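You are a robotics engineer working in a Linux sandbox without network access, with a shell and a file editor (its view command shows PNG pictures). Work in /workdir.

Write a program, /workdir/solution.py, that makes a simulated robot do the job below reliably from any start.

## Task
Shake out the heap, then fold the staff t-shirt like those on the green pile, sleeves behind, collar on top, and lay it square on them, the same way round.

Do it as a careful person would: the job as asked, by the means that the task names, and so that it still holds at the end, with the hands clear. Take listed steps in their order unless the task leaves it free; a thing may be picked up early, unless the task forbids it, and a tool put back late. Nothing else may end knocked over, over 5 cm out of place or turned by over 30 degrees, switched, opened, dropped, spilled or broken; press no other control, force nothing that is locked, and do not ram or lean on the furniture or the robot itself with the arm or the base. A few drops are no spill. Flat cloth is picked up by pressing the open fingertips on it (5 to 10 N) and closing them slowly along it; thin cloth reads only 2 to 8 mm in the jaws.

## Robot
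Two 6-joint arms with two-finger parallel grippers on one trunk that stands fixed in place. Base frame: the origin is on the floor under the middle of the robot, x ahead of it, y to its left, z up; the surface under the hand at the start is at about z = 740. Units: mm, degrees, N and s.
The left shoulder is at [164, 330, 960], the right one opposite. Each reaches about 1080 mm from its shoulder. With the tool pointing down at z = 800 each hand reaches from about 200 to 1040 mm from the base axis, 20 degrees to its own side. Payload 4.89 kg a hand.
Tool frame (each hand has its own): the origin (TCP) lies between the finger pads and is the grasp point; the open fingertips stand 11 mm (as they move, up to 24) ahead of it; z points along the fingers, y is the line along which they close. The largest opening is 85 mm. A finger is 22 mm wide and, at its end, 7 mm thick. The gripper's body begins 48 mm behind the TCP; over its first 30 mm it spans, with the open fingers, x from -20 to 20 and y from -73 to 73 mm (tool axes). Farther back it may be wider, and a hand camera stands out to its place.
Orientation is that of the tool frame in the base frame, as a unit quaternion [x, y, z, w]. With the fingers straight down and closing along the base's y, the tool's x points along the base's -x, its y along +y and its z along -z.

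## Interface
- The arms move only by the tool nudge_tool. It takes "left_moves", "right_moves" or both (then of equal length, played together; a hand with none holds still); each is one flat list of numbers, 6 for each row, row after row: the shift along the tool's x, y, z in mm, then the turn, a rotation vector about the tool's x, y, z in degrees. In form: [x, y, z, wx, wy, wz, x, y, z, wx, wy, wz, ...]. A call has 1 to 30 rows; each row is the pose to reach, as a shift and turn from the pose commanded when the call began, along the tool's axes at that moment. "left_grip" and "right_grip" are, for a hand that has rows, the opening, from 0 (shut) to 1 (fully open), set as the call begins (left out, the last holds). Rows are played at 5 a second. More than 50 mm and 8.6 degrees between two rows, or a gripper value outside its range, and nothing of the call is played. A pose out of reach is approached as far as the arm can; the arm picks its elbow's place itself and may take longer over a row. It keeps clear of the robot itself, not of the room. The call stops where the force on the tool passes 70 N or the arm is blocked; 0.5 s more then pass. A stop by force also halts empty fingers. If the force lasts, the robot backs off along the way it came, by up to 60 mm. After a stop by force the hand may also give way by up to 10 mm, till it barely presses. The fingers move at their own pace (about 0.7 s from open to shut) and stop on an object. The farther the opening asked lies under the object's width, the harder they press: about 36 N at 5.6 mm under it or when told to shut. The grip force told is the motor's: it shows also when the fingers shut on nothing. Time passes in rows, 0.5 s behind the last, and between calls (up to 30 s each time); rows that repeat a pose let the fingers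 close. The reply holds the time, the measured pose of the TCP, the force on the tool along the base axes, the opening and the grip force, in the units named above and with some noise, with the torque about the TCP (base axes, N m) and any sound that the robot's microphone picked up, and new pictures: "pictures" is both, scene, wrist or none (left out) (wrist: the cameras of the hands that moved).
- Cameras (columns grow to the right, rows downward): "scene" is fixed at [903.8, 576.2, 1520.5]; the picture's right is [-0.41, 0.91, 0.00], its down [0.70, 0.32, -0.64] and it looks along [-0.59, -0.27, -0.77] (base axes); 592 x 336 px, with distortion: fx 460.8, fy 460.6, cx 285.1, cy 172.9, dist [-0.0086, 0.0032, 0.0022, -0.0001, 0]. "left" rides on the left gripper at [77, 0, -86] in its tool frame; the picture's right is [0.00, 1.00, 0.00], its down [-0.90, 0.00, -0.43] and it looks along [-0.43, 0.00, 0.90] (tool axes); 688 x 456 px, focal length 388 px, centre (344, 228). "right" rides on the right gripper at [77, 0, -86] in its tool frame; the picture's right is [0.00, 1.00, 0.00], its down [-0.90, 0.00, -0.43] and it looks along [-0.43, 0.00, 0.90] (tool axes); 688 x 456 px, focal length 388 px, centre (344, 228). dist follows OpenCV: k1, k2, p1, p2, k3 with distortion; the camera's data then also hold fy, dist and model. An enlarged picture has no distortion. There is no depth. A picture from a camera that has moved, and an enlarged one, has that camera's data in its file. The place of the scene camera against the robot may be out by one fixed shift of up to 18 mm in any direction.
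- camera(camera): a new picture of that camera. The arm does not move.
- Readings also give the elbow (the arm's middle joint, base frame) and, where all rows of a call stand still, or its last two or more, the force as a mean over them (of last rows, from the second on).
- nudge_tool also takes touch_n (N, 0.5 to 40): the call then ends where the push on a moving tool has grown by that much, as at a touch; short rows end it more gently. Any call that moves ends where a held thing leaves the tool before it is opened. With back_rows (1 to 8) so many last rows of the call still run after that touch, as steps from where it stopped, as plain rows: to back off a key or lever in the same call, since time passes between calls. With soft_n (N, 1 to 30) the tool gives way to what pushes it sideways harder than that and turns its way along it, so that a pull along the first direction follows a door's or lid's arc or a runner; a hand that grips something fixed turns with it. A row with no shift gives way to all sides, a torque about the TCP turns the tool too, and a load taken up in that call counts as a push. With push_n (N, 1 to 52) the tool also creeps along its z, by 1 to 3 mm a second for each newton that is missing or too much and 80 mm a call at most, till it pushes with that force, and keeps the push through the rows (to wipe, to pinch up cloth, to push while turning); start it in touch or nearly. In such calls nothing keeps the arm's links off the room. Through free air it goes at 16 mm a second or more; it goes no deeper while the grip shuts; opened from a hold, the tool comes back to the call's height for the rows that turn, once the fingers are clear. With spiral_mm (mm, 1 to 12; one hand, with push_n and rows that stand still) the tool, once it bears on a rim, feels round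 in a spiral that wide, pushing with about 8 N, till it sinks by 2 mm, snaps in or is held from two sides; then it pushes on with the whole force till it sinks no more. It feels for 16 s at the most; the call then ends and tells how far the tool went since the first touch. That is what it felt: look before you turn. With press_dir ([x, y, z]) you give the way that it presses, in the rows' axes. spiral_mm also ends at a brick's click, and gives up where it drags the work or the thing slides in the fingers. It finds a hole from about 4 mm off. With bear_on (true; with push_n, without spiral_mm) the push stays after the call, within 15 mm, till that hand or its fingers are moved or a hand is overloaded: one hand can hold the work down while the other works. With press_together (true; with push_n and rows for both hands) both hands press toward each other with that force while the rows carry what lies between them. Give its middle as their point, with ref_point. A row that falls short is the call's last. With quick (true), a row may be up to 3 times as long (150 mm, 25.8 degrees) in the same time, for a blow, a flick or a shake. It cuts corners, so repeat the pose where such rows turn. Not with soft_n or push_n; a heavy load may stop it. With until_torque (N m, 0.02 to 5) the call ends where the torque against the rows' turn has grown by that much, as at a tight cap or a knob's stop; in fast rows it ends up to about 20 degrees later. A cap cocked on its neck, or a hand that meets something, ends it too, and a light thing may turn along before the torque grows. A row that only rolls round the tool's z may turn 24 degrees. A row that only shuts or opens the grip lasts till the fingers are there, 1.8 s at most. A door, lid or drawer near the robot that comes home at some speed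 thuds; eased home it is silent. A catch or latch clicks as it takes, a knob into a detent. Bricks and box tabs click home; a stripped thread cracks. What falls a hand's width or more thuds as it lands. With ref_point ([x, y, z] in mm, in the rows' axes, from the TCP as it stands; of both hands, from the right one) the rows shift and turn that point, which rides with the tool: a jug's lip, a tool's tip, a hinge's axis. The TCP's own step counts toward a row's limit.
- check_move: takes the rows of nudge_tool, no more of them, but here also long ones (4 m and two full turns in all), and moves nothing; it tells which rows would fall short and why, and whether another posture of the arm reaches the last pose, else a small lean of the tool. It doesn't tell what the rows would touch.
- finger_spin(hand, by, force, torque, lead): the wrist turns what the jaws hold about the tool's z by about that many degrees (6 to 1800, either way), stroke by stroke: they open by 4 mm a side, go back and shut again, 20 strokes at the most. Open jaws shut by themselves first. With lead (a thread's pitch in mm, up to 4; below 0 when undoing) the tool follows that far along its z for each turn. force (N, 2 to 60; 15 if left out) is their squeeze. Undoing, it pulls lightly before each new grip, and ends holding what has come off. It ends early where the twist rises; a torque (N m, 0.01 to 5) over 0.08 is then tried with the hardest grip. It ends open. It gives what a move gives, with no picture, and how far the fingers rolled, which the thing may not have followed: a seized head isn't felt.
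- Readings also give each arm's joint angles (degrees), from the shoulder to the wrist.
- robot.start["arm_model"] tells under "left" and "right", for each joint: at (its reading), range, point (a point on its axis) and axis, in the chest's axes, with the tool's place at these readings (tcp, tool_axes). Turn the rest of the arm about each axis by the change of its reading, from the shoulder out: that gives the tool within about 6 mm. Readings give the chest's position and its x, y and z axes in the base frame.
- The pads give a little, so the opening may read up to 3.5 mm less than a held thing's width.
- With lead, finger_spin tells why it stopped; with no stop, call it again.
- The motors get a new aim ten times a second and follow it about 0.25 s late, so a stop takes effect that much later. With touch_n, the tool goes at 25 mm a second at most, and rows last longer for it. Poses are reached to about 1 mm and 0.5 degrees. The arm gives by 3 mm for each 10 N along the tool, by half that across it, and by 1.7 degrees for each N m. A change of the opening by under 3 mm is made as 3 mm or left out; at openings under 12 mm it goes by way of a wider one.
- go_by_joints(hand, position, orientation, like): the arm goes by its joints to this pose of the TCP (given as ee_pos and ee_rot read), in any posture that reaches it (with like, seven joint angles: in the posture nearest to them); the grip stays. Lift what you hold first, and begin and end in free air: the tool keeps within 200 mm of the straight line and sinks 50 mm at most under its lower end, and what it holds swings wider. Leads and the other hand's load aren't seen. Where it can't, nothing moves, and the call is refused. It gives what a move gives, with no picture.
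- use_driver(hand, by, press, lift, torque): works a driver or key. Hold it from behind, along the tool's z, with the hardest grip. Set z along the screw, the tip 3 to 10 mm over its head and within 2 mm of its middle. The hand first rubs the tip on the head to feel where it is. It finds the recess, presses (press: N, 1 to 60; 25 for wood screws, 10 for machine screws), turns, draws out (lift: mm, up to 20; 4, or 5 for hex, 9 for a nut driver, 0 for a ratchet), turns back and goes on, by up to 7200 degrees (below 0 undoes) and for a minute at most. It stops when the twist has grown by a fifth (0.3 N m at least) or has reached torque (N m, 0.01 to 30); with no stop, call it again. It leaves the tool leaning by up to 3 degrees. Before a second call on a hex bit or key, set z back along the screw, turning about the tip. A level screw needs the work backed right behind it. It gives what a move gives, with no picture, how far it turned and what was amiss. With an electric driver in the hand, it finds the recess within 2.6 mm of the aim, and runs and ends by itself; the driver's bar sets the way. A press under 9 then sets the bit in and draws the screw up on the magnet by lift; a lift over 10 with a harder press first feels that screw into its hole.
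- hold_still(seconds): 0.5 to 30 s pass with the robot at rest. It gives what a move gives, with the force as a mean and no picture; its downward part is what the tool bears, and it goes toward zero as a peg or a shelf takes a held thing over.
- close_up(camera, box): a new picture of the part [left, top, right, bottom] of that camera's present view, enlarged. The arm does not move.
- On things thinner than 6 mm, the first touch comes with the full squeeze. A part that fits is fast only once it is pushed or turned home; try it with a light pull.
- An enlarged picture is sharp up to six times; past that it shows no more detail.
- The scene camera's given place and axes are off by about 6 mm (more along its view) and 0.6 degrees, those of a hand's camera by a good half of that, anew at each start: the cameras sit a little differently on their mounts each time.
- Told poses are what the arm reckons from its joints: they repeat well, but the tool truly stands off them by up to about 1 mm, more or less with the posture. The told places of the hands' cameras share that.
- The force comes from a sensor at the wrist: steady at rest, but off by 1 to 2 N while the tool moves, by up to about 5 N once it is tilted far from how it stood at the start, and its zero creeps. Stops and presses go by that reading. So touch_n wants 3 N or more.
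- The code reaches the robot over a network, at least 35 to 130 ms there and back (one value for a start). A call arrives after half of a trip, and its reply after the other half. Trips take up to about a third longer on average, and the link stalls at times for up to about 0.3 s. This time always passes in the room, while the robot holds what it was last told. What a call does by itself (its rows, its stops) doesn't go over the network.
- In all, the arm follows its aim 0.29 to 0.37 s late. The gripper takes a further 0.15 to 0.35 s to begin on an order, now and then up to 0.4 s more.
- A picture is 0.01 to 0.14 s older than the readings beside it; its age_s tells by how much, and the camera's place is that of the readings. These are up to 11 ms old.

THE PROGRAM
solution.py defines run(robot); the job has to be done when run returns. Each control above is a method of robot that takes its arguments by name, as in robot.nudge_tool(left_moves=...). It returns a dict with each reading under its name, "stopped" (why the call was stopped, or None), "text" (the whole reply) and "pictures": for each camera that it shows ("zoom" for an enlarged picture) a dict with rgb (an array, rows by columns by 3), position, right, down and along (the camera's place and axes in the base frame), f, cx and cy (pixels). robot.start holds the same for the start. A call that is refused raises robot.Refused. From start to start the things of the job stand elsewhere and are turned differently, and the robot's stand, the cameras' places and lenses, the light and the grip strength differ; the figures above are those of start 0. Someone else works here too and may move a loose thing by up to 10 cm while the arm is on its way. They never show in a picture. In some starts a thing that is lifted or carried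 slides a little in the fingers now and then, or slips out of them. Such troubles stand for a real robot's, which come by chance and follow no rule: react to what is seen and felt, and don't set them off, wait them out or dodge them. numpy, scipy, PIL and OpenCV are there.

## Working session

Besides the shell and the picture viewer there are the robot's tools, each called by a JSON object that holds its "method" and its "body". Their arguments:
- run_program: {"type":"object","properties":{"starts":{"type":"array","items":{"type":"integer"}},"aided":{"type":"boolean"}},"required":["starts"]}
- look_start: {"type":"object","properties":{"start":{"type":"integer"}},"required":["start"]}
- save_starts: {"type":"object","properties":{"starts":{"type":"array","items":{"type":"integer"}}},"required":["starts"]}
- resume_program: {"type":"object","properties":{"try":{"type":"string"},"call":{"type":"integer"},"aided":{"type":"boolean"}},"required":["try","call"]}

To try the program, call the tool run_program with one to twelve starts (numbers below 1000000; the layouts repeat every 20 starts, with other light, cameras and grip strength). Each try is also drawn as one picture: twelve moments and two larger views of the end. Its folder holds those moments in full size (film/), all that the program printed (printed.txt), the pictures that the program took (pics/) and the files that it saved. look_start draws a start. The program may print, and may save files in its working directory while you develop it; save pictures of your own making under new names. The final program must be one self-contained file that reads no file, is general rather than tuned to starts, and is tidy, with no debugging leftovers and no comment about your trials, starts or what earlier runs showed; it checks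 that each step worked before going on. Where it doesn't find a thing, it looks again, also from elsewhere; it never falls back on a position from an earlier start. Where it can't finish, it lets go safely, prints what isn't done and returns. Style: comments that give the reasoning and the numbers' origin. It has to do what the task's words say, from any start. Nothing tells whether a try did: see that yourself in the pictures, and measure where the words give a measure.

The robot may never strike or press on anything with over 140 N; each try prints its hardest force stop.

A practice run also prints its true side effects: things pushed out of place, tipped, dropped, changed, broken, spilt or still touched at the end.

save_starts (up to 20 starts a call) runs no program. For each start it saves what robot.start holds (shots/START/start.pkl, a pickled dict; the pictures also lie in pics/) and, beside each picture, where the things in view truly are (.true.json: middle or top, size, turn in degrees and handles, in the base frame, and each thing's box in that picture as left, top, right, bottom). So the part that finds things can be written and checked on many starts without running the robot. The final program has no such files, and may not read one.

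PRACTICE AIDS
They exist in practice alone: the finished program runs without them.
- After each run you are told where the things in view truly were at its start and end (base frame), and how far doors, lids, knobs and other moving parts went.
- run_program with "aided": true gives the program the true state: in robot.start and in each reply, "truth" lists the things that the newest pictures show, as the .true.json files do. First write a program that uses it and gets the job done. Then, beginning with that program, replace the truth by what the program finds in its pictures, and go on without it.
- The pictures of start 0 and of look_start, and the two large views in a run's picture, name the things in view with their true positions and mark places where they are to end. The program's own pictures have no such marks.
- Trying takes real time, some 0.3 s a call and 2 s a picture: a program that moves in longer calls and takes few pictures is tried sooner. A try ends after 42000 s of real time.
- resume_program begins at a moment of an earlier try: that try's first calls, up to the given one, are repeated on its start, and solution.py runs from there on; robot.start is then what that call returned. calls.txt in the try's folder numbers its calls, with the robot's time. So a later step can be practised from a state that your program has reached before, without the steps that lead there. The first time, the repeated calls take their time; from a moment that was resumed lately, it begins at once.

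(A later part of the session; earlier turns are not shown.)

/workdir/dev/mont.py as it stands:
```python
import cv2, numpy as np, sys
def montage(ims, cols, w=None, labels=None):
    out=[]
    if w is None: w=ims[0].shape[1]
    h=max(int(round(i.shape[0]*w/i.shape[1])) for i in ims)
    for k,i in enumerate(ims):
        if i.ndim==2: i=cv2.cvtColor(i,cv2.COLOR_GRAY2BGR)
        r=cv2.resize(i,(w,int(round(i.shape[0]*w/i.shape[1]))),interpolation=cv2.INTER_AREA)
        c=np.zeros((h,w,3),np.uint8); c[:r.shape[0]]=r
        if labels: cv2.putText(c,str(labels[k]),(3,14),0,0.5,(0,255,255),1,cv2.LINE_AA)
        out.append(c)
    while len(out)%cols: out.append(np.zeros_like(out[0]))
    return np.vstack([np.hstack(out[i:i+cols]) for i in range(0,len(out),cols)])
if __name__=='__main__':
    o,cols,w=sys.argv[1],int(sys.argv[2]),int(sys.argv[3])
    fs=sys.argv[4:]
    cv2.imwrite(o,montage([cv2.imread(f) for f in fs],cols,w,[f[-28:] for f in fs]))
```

View /tmp/m.png

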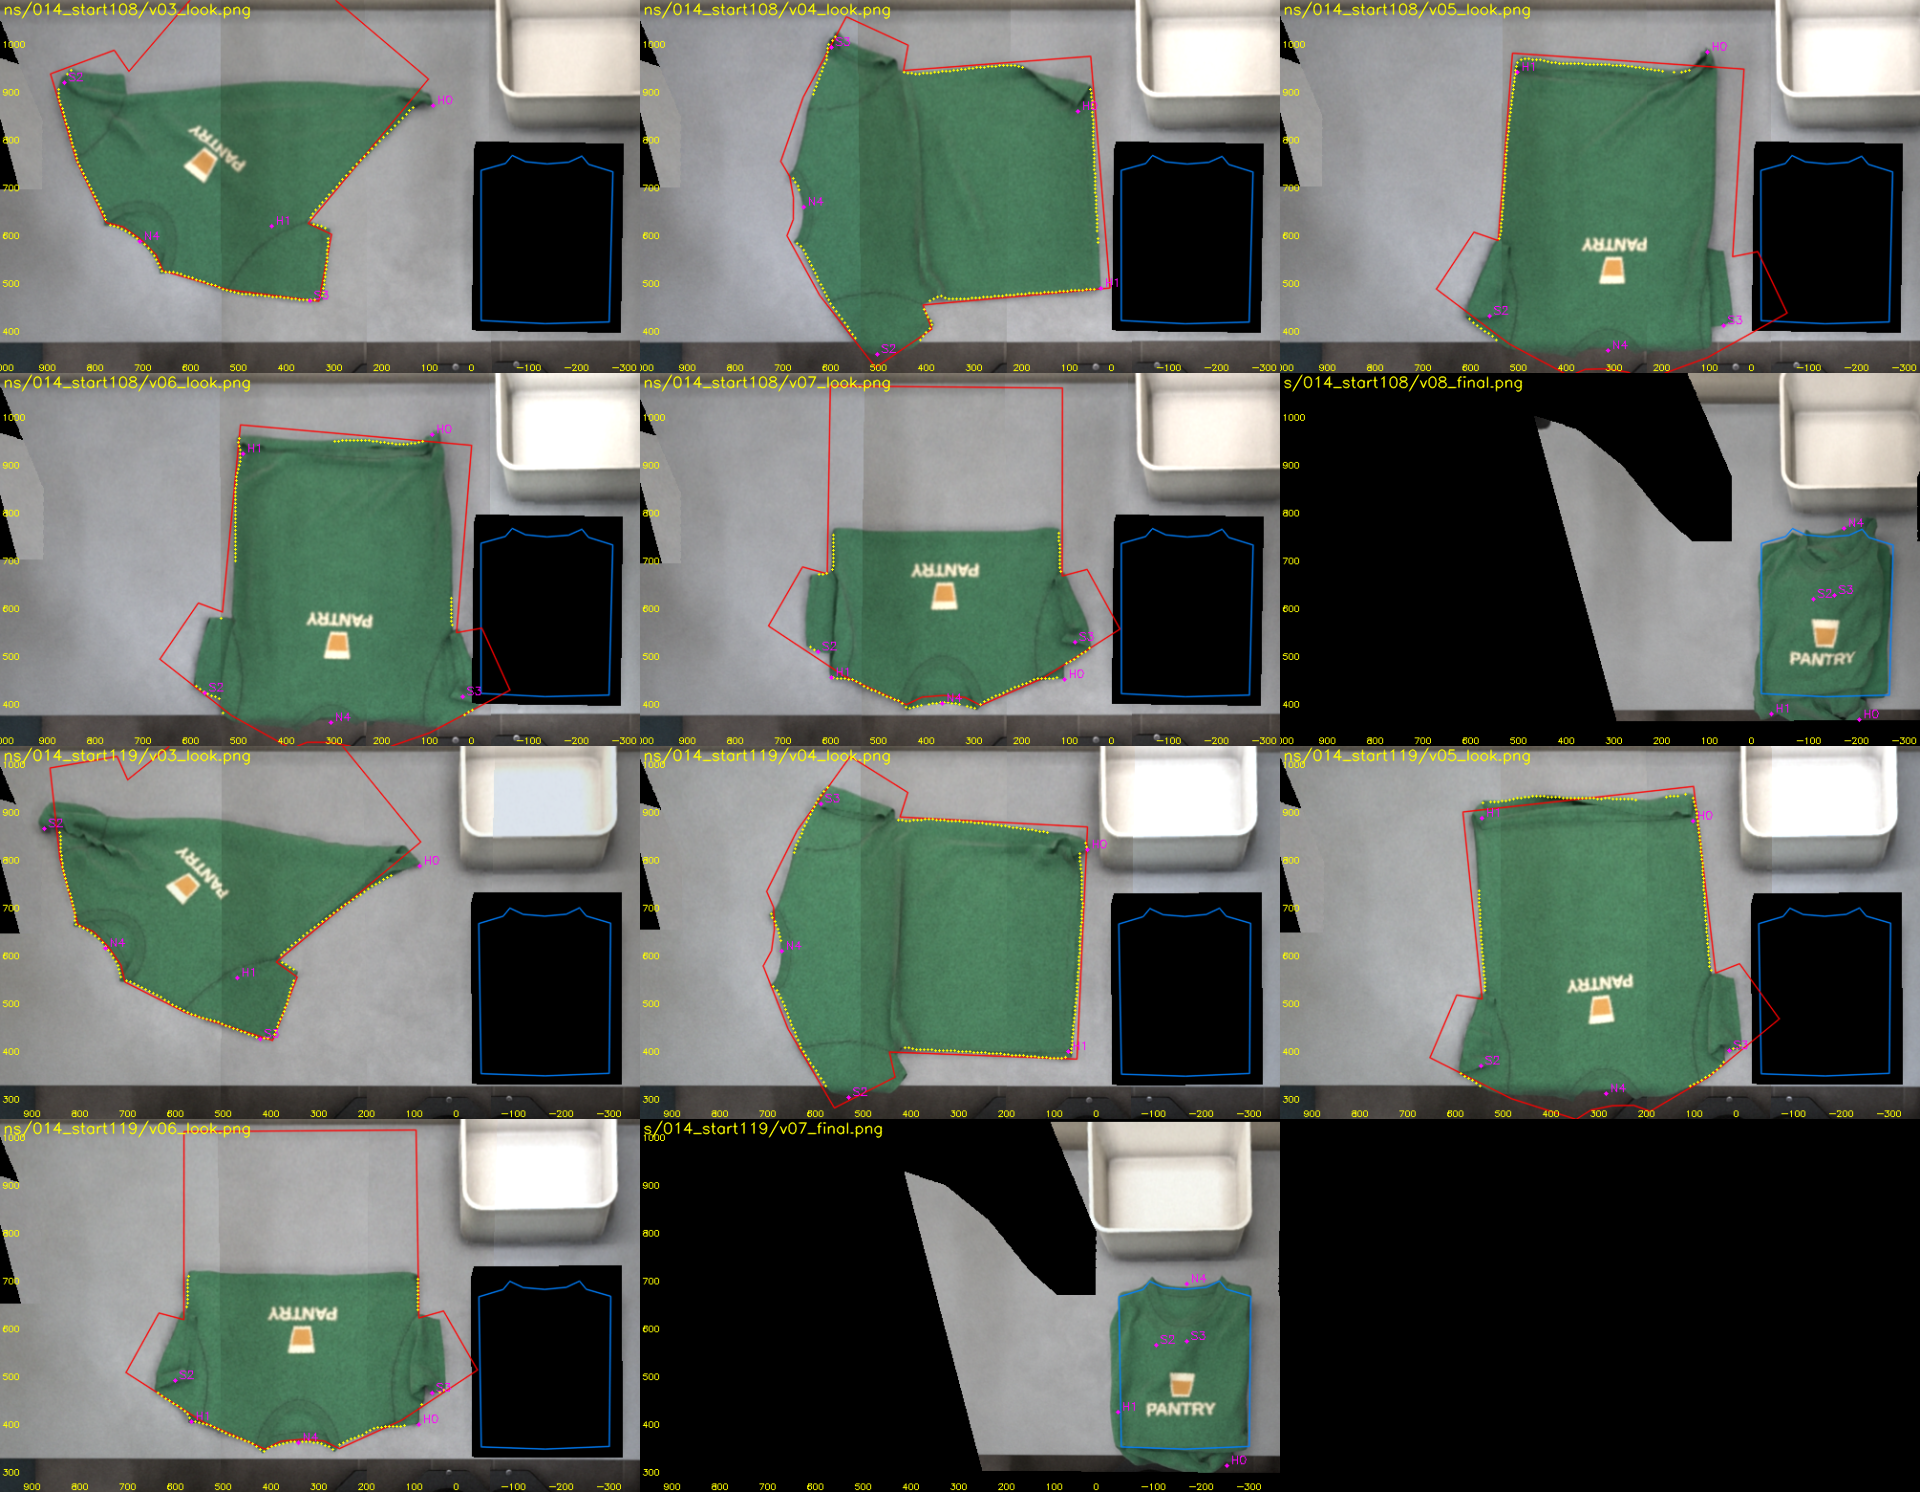

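```bash
cd /workdir; ls runs/014_start108/pics | grep png | tail -14 | tr '\n' ' '; python dev/mont.py /tmp/m.png 4 480 $(ls runs/014_start108/pics/*.png | tail -12) $(ls runs/014_start119/pics/*.png | tail -12); grep -A12 'packet:' runs/014_start119/log.txt | cut -c1-200; grep -B6 -A3 -m2 'passed its limit' runs/014_start101/log.txt | cut -c1-240
```

```text
120_right.png 122_left.png 124_left.png 130_scene.png 131_left.png 132_right.png 134_scene.png 135_left.png 136_right.png 138_left.png 139_right.png 142_left.png 143_right.png 144_scene.png   packet: length 371, collar -5, skew -0.9, waviness 1.7
  order 1 fault 1 leaning 5
  order -1 fault 0 leaning 2
[86 pinch 12] t=126.2 real=3680 l:[697, 190, 802] L0 F[0.7, 0.5, 0.1] w42.0 r:[435, 188, 799] L0 F[0.8, 0.3, -0.6] w42.0
[87 pinch 3] t=127.4 real=3718 l:[699, 191, 766] L0 F[-1.5, 1.3, 11.2] w42.8 r:[436, 191, 766] L0 F[0.5, -0.9, 7.8] w42.4
[88 pinch 8] t=130.4 real=3862 l:[698, 191, 801] L0 F[0.2, 0.5, -1.3] w5.2 r:[436, 191, 802] L0 F[0.3, 0.4, -1.1] w3.2
[89 lay_on_pile 19] t=134.9 real=4027 l:[350, -87, 1323] L0 F[1.5, 0.3, -1.1] w2.8 r:[622, -89, 1323] L10 F[-0.5, -0.7, -0.2] w3.2
[93 lay_on_pile 8] t=137.6 real=4123 l:[353, -364, 1102] L10 F[1.5, 0.9, -0.5] w2.8 r:[624, -371, 1103] L10 F[0.2, 0.2, -0.5] w3.2
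[97 lay_on_pile 12] t=141.1 real=4284 l:[350, -43, 819] L0 F[1.9, 0.6, 1.3] w2.8 r:[623, -42, 819] L0 F[-0.4, 1.1, 0.5] w3.2
[100 release 6] t=143.2 real=4398 l:[350, -42, 919] L0 F[0.5, 0.4, -0.2] w29.6 r:[623, -42, 919] L0 F[1.1, 0.5, -0.5] w30.4
  done: lay_on_pile
[101 look_from 9] t=145.7 real=4427 l:[480, 229, 1254] L8 F[0.9, 0.8, 0.2] w84.8 r:[481, -171, 1255] L8 F[0.0, -0.3, -0.6] w84.8
   truth {'centre': [455.0, -168.0, 784.0], 'corners': [[675.0, -309.0, 800.0], [670.0, -33.0, 792.0], [305.0, -64.0, 754.0], [310.0, -291.0, 687.0]], 'top_z': 834.0, 'own_corners': [[312.0, -260.0, 5
[61 look_from 4] t=98.0 real=2868 l:[535, 366, 1264] L8 F[-0.9, 1.0, -0.2] w85.1 r:[533, -155, 1265] L8 F[0.6, 0.1, 0.3] w84.8
[63 look_from 4] t=99.6 real=2875 l:[536, 86, 1265] L8 F[-0.7, 0.4, -0.5] w85.1 r:[533, -156, 1265] L8 F[-0.1, 0.5, 0.0] w84.8
   truth {'centre': [718.0, 463.0, 743.0], 'corners': [[1050.0, 636.0, 745.0], [402.0, 649.0, 728.0], [471.0, 127.0, 744.0], [924.0, 98.0, 751.0]], 'top_z': 761.0, 'own_corners': [[924.0, 98.0, 751.0], [471.0, 127.0, 744.0], [390.0, 626.0, 
  look: edge 422 pile [ 635. -149.] -179.5 top 778 tub 42; shirt [743. 773.] way 267.0 matched 1776 spill 0 spread 0.99 up False down True known True
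[65 pinch 8] t=103.3 real=2890 l:[491, 147, 802] L0 F[-0.4, 0.2, -1.3] w41.9 r:[904, 111, 824] L32 F[7.4, -1.9, 34.4] w44.5
[66 pinch 4] t=104.4 real=2899 l:[493, 146, 789] L0 F[0.2, 0.4, -0.7] w41.9 r:[902, 113, 821] L32 F[-2.6, 0.8, 3.8] w46.4
     stopped in row 3 (right hand): the force on the tool passed its limit at 83 N (the readings are from after the stop); the commanded pose is now the measured one ['stopped in row 3 (right hand): the force on the tool passed its limit at
  Setback: a move was cut short: stopped in row 3 (right hand): the force on the tool passed its limit at 83 N (the readings are from after the stop); the commanded pose is now the measured one
[67 recover 4] t=106.0 real=2904 l:[492, 146, 1064] L0 F[0.5, 0.4, -1.1] w41.9 r:[900, 95, 1058] L44 F[-1.2, 0.7, 0.2] w46.4
[68 look_from 6] t=108.1 real=2911 l:[535, 695, 1265] L8 F[-0.8, 0.0, -1.1] w85.1 r:[530, -168, 1249] L7 F[1.4, -0.2, 0.8] w85.1
[71 look_from 4] t=110.3 real=2918 l:[536, 366, 1262] L8 F[-1.0, 0.0, -0.9] w85.1 r:[530, -168, 1248] L8 F[0.2, -0.1, 0.3] w85.1
```

View /tmp/m.png

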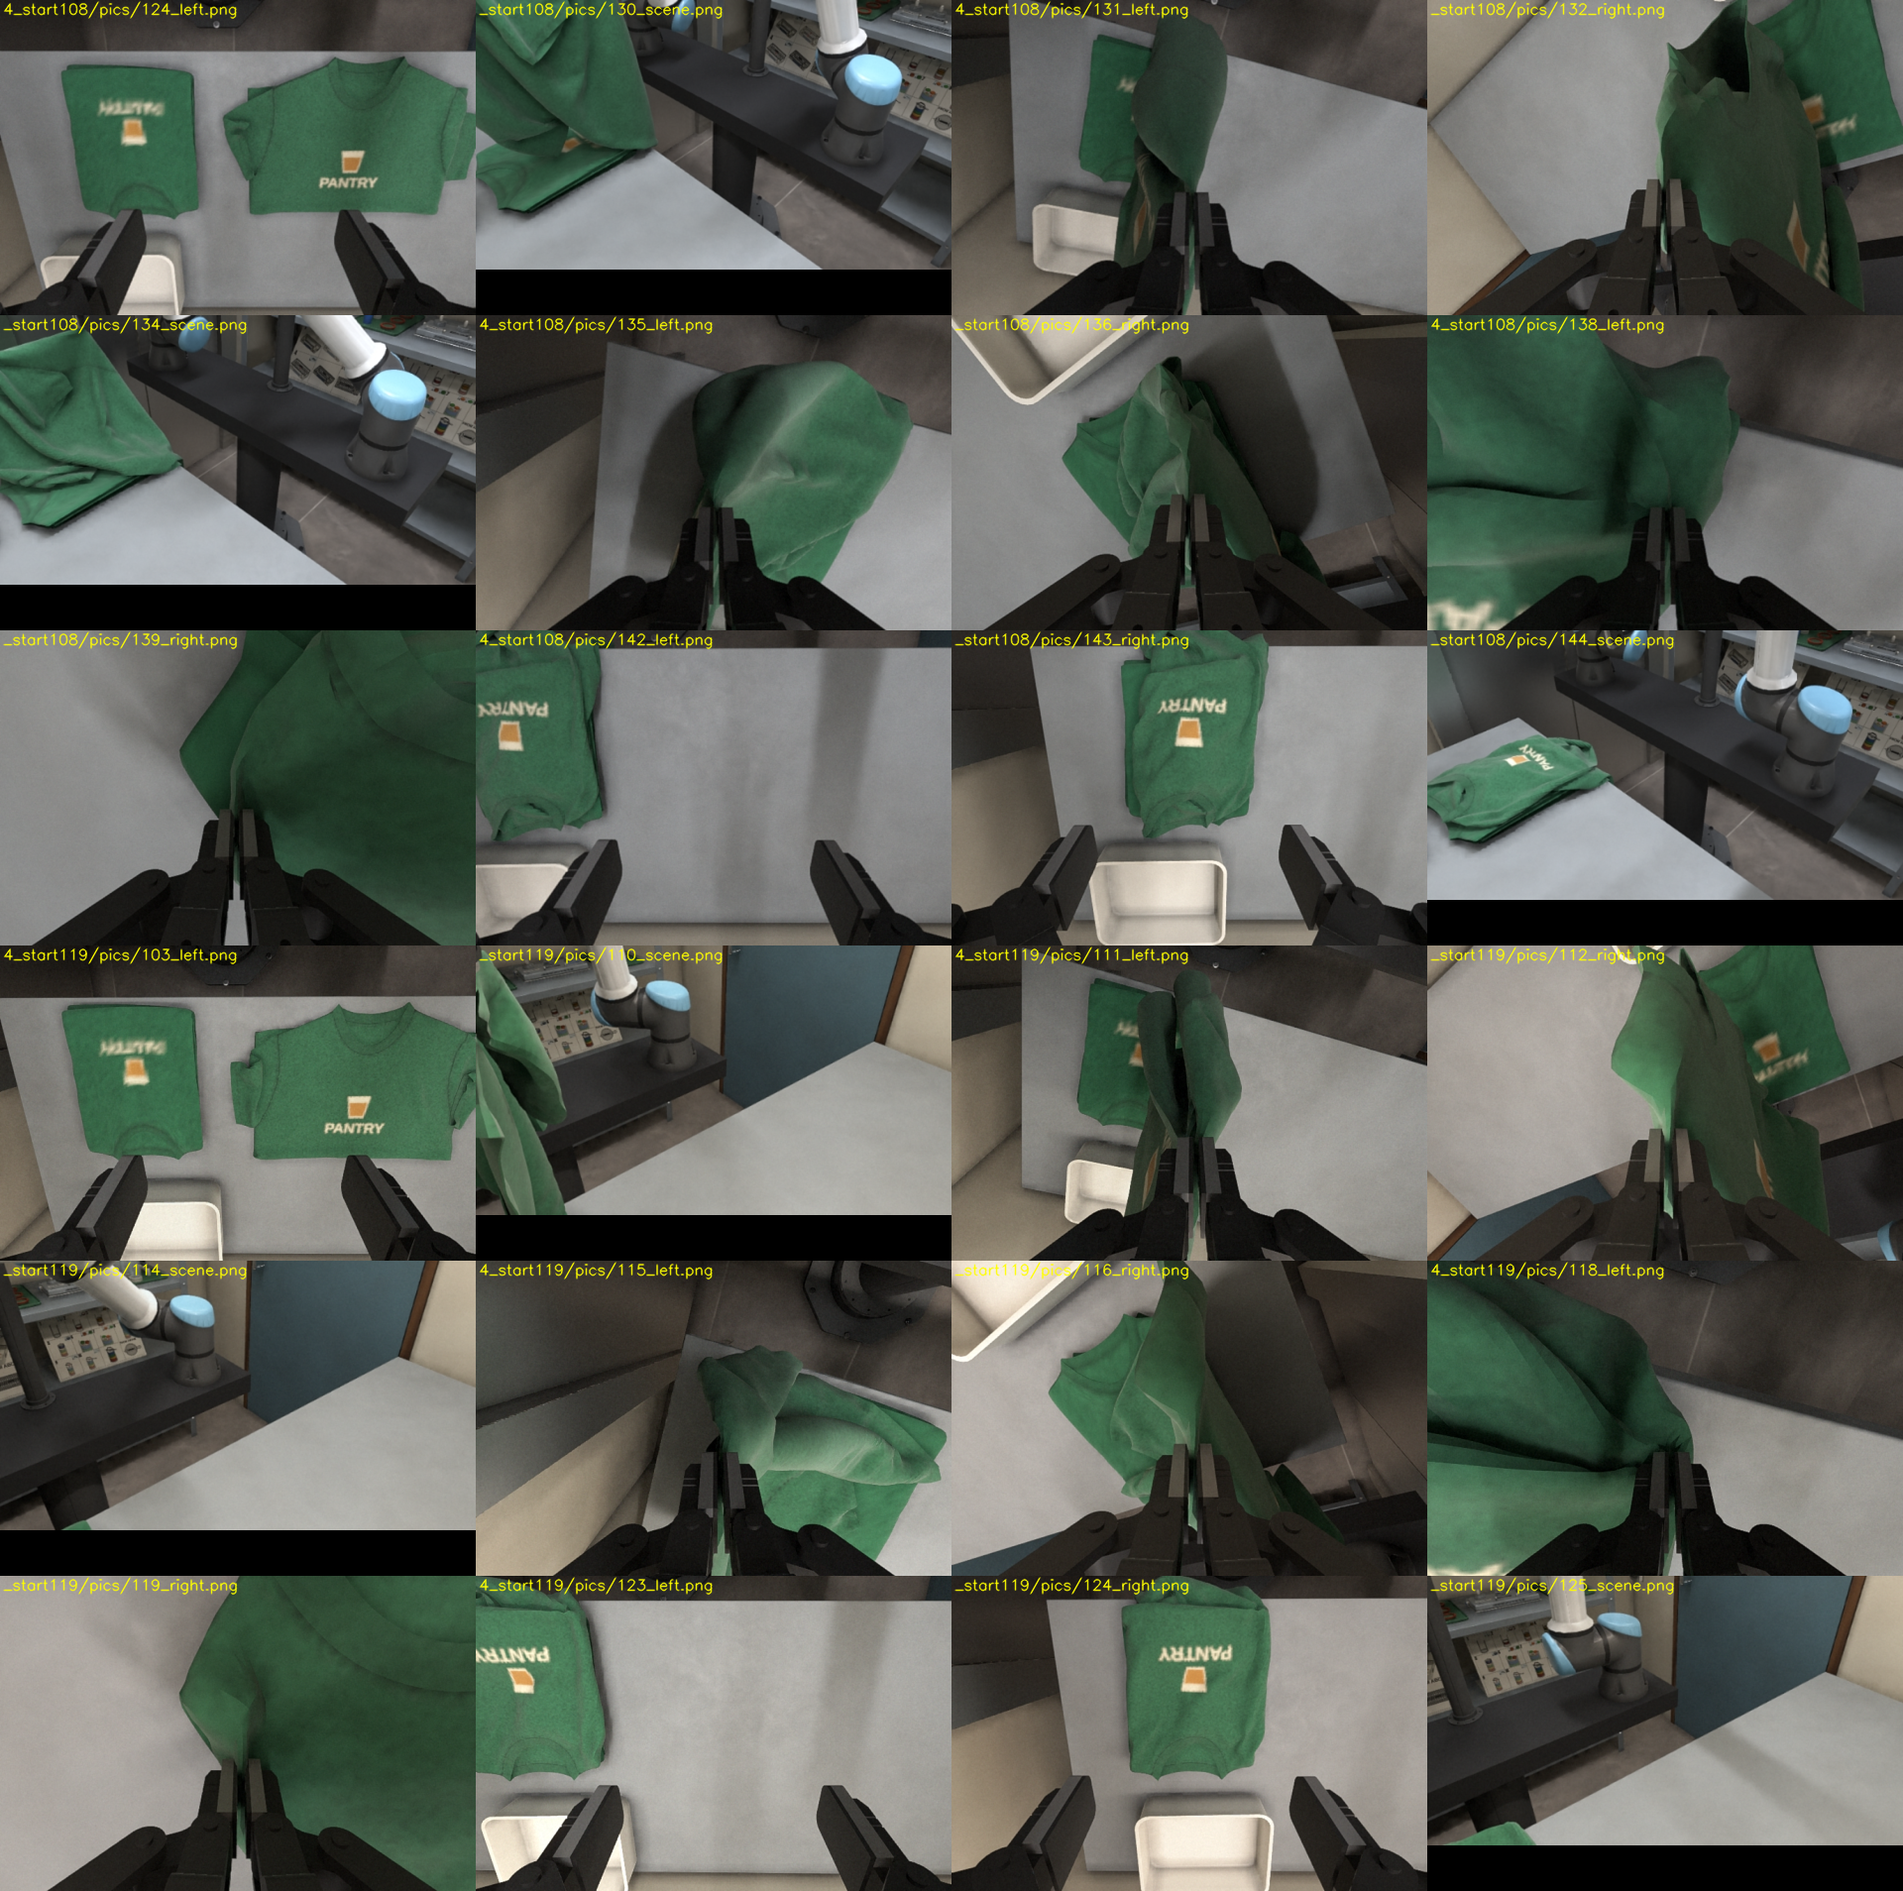

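```bash
cd /workdir; python dev/mont.py /tmp/m.png 4 480 runs/014_start106/v*look.png runs/014_start110/v*look.png runs/014_start117/v*look.png;  python dev/mont.py /tmp/m2.png 4 480 runs/014_start107/v*look.png runs/014_start115/v*look.png runs/014_start114/v*look.png; python dev/mont.py /tmp/m3.png 4 480 runs/014_start100/v*look.png runs/014_start103/v*look.png runs/014_start113/v*look.png
```

```text
(no output)
```

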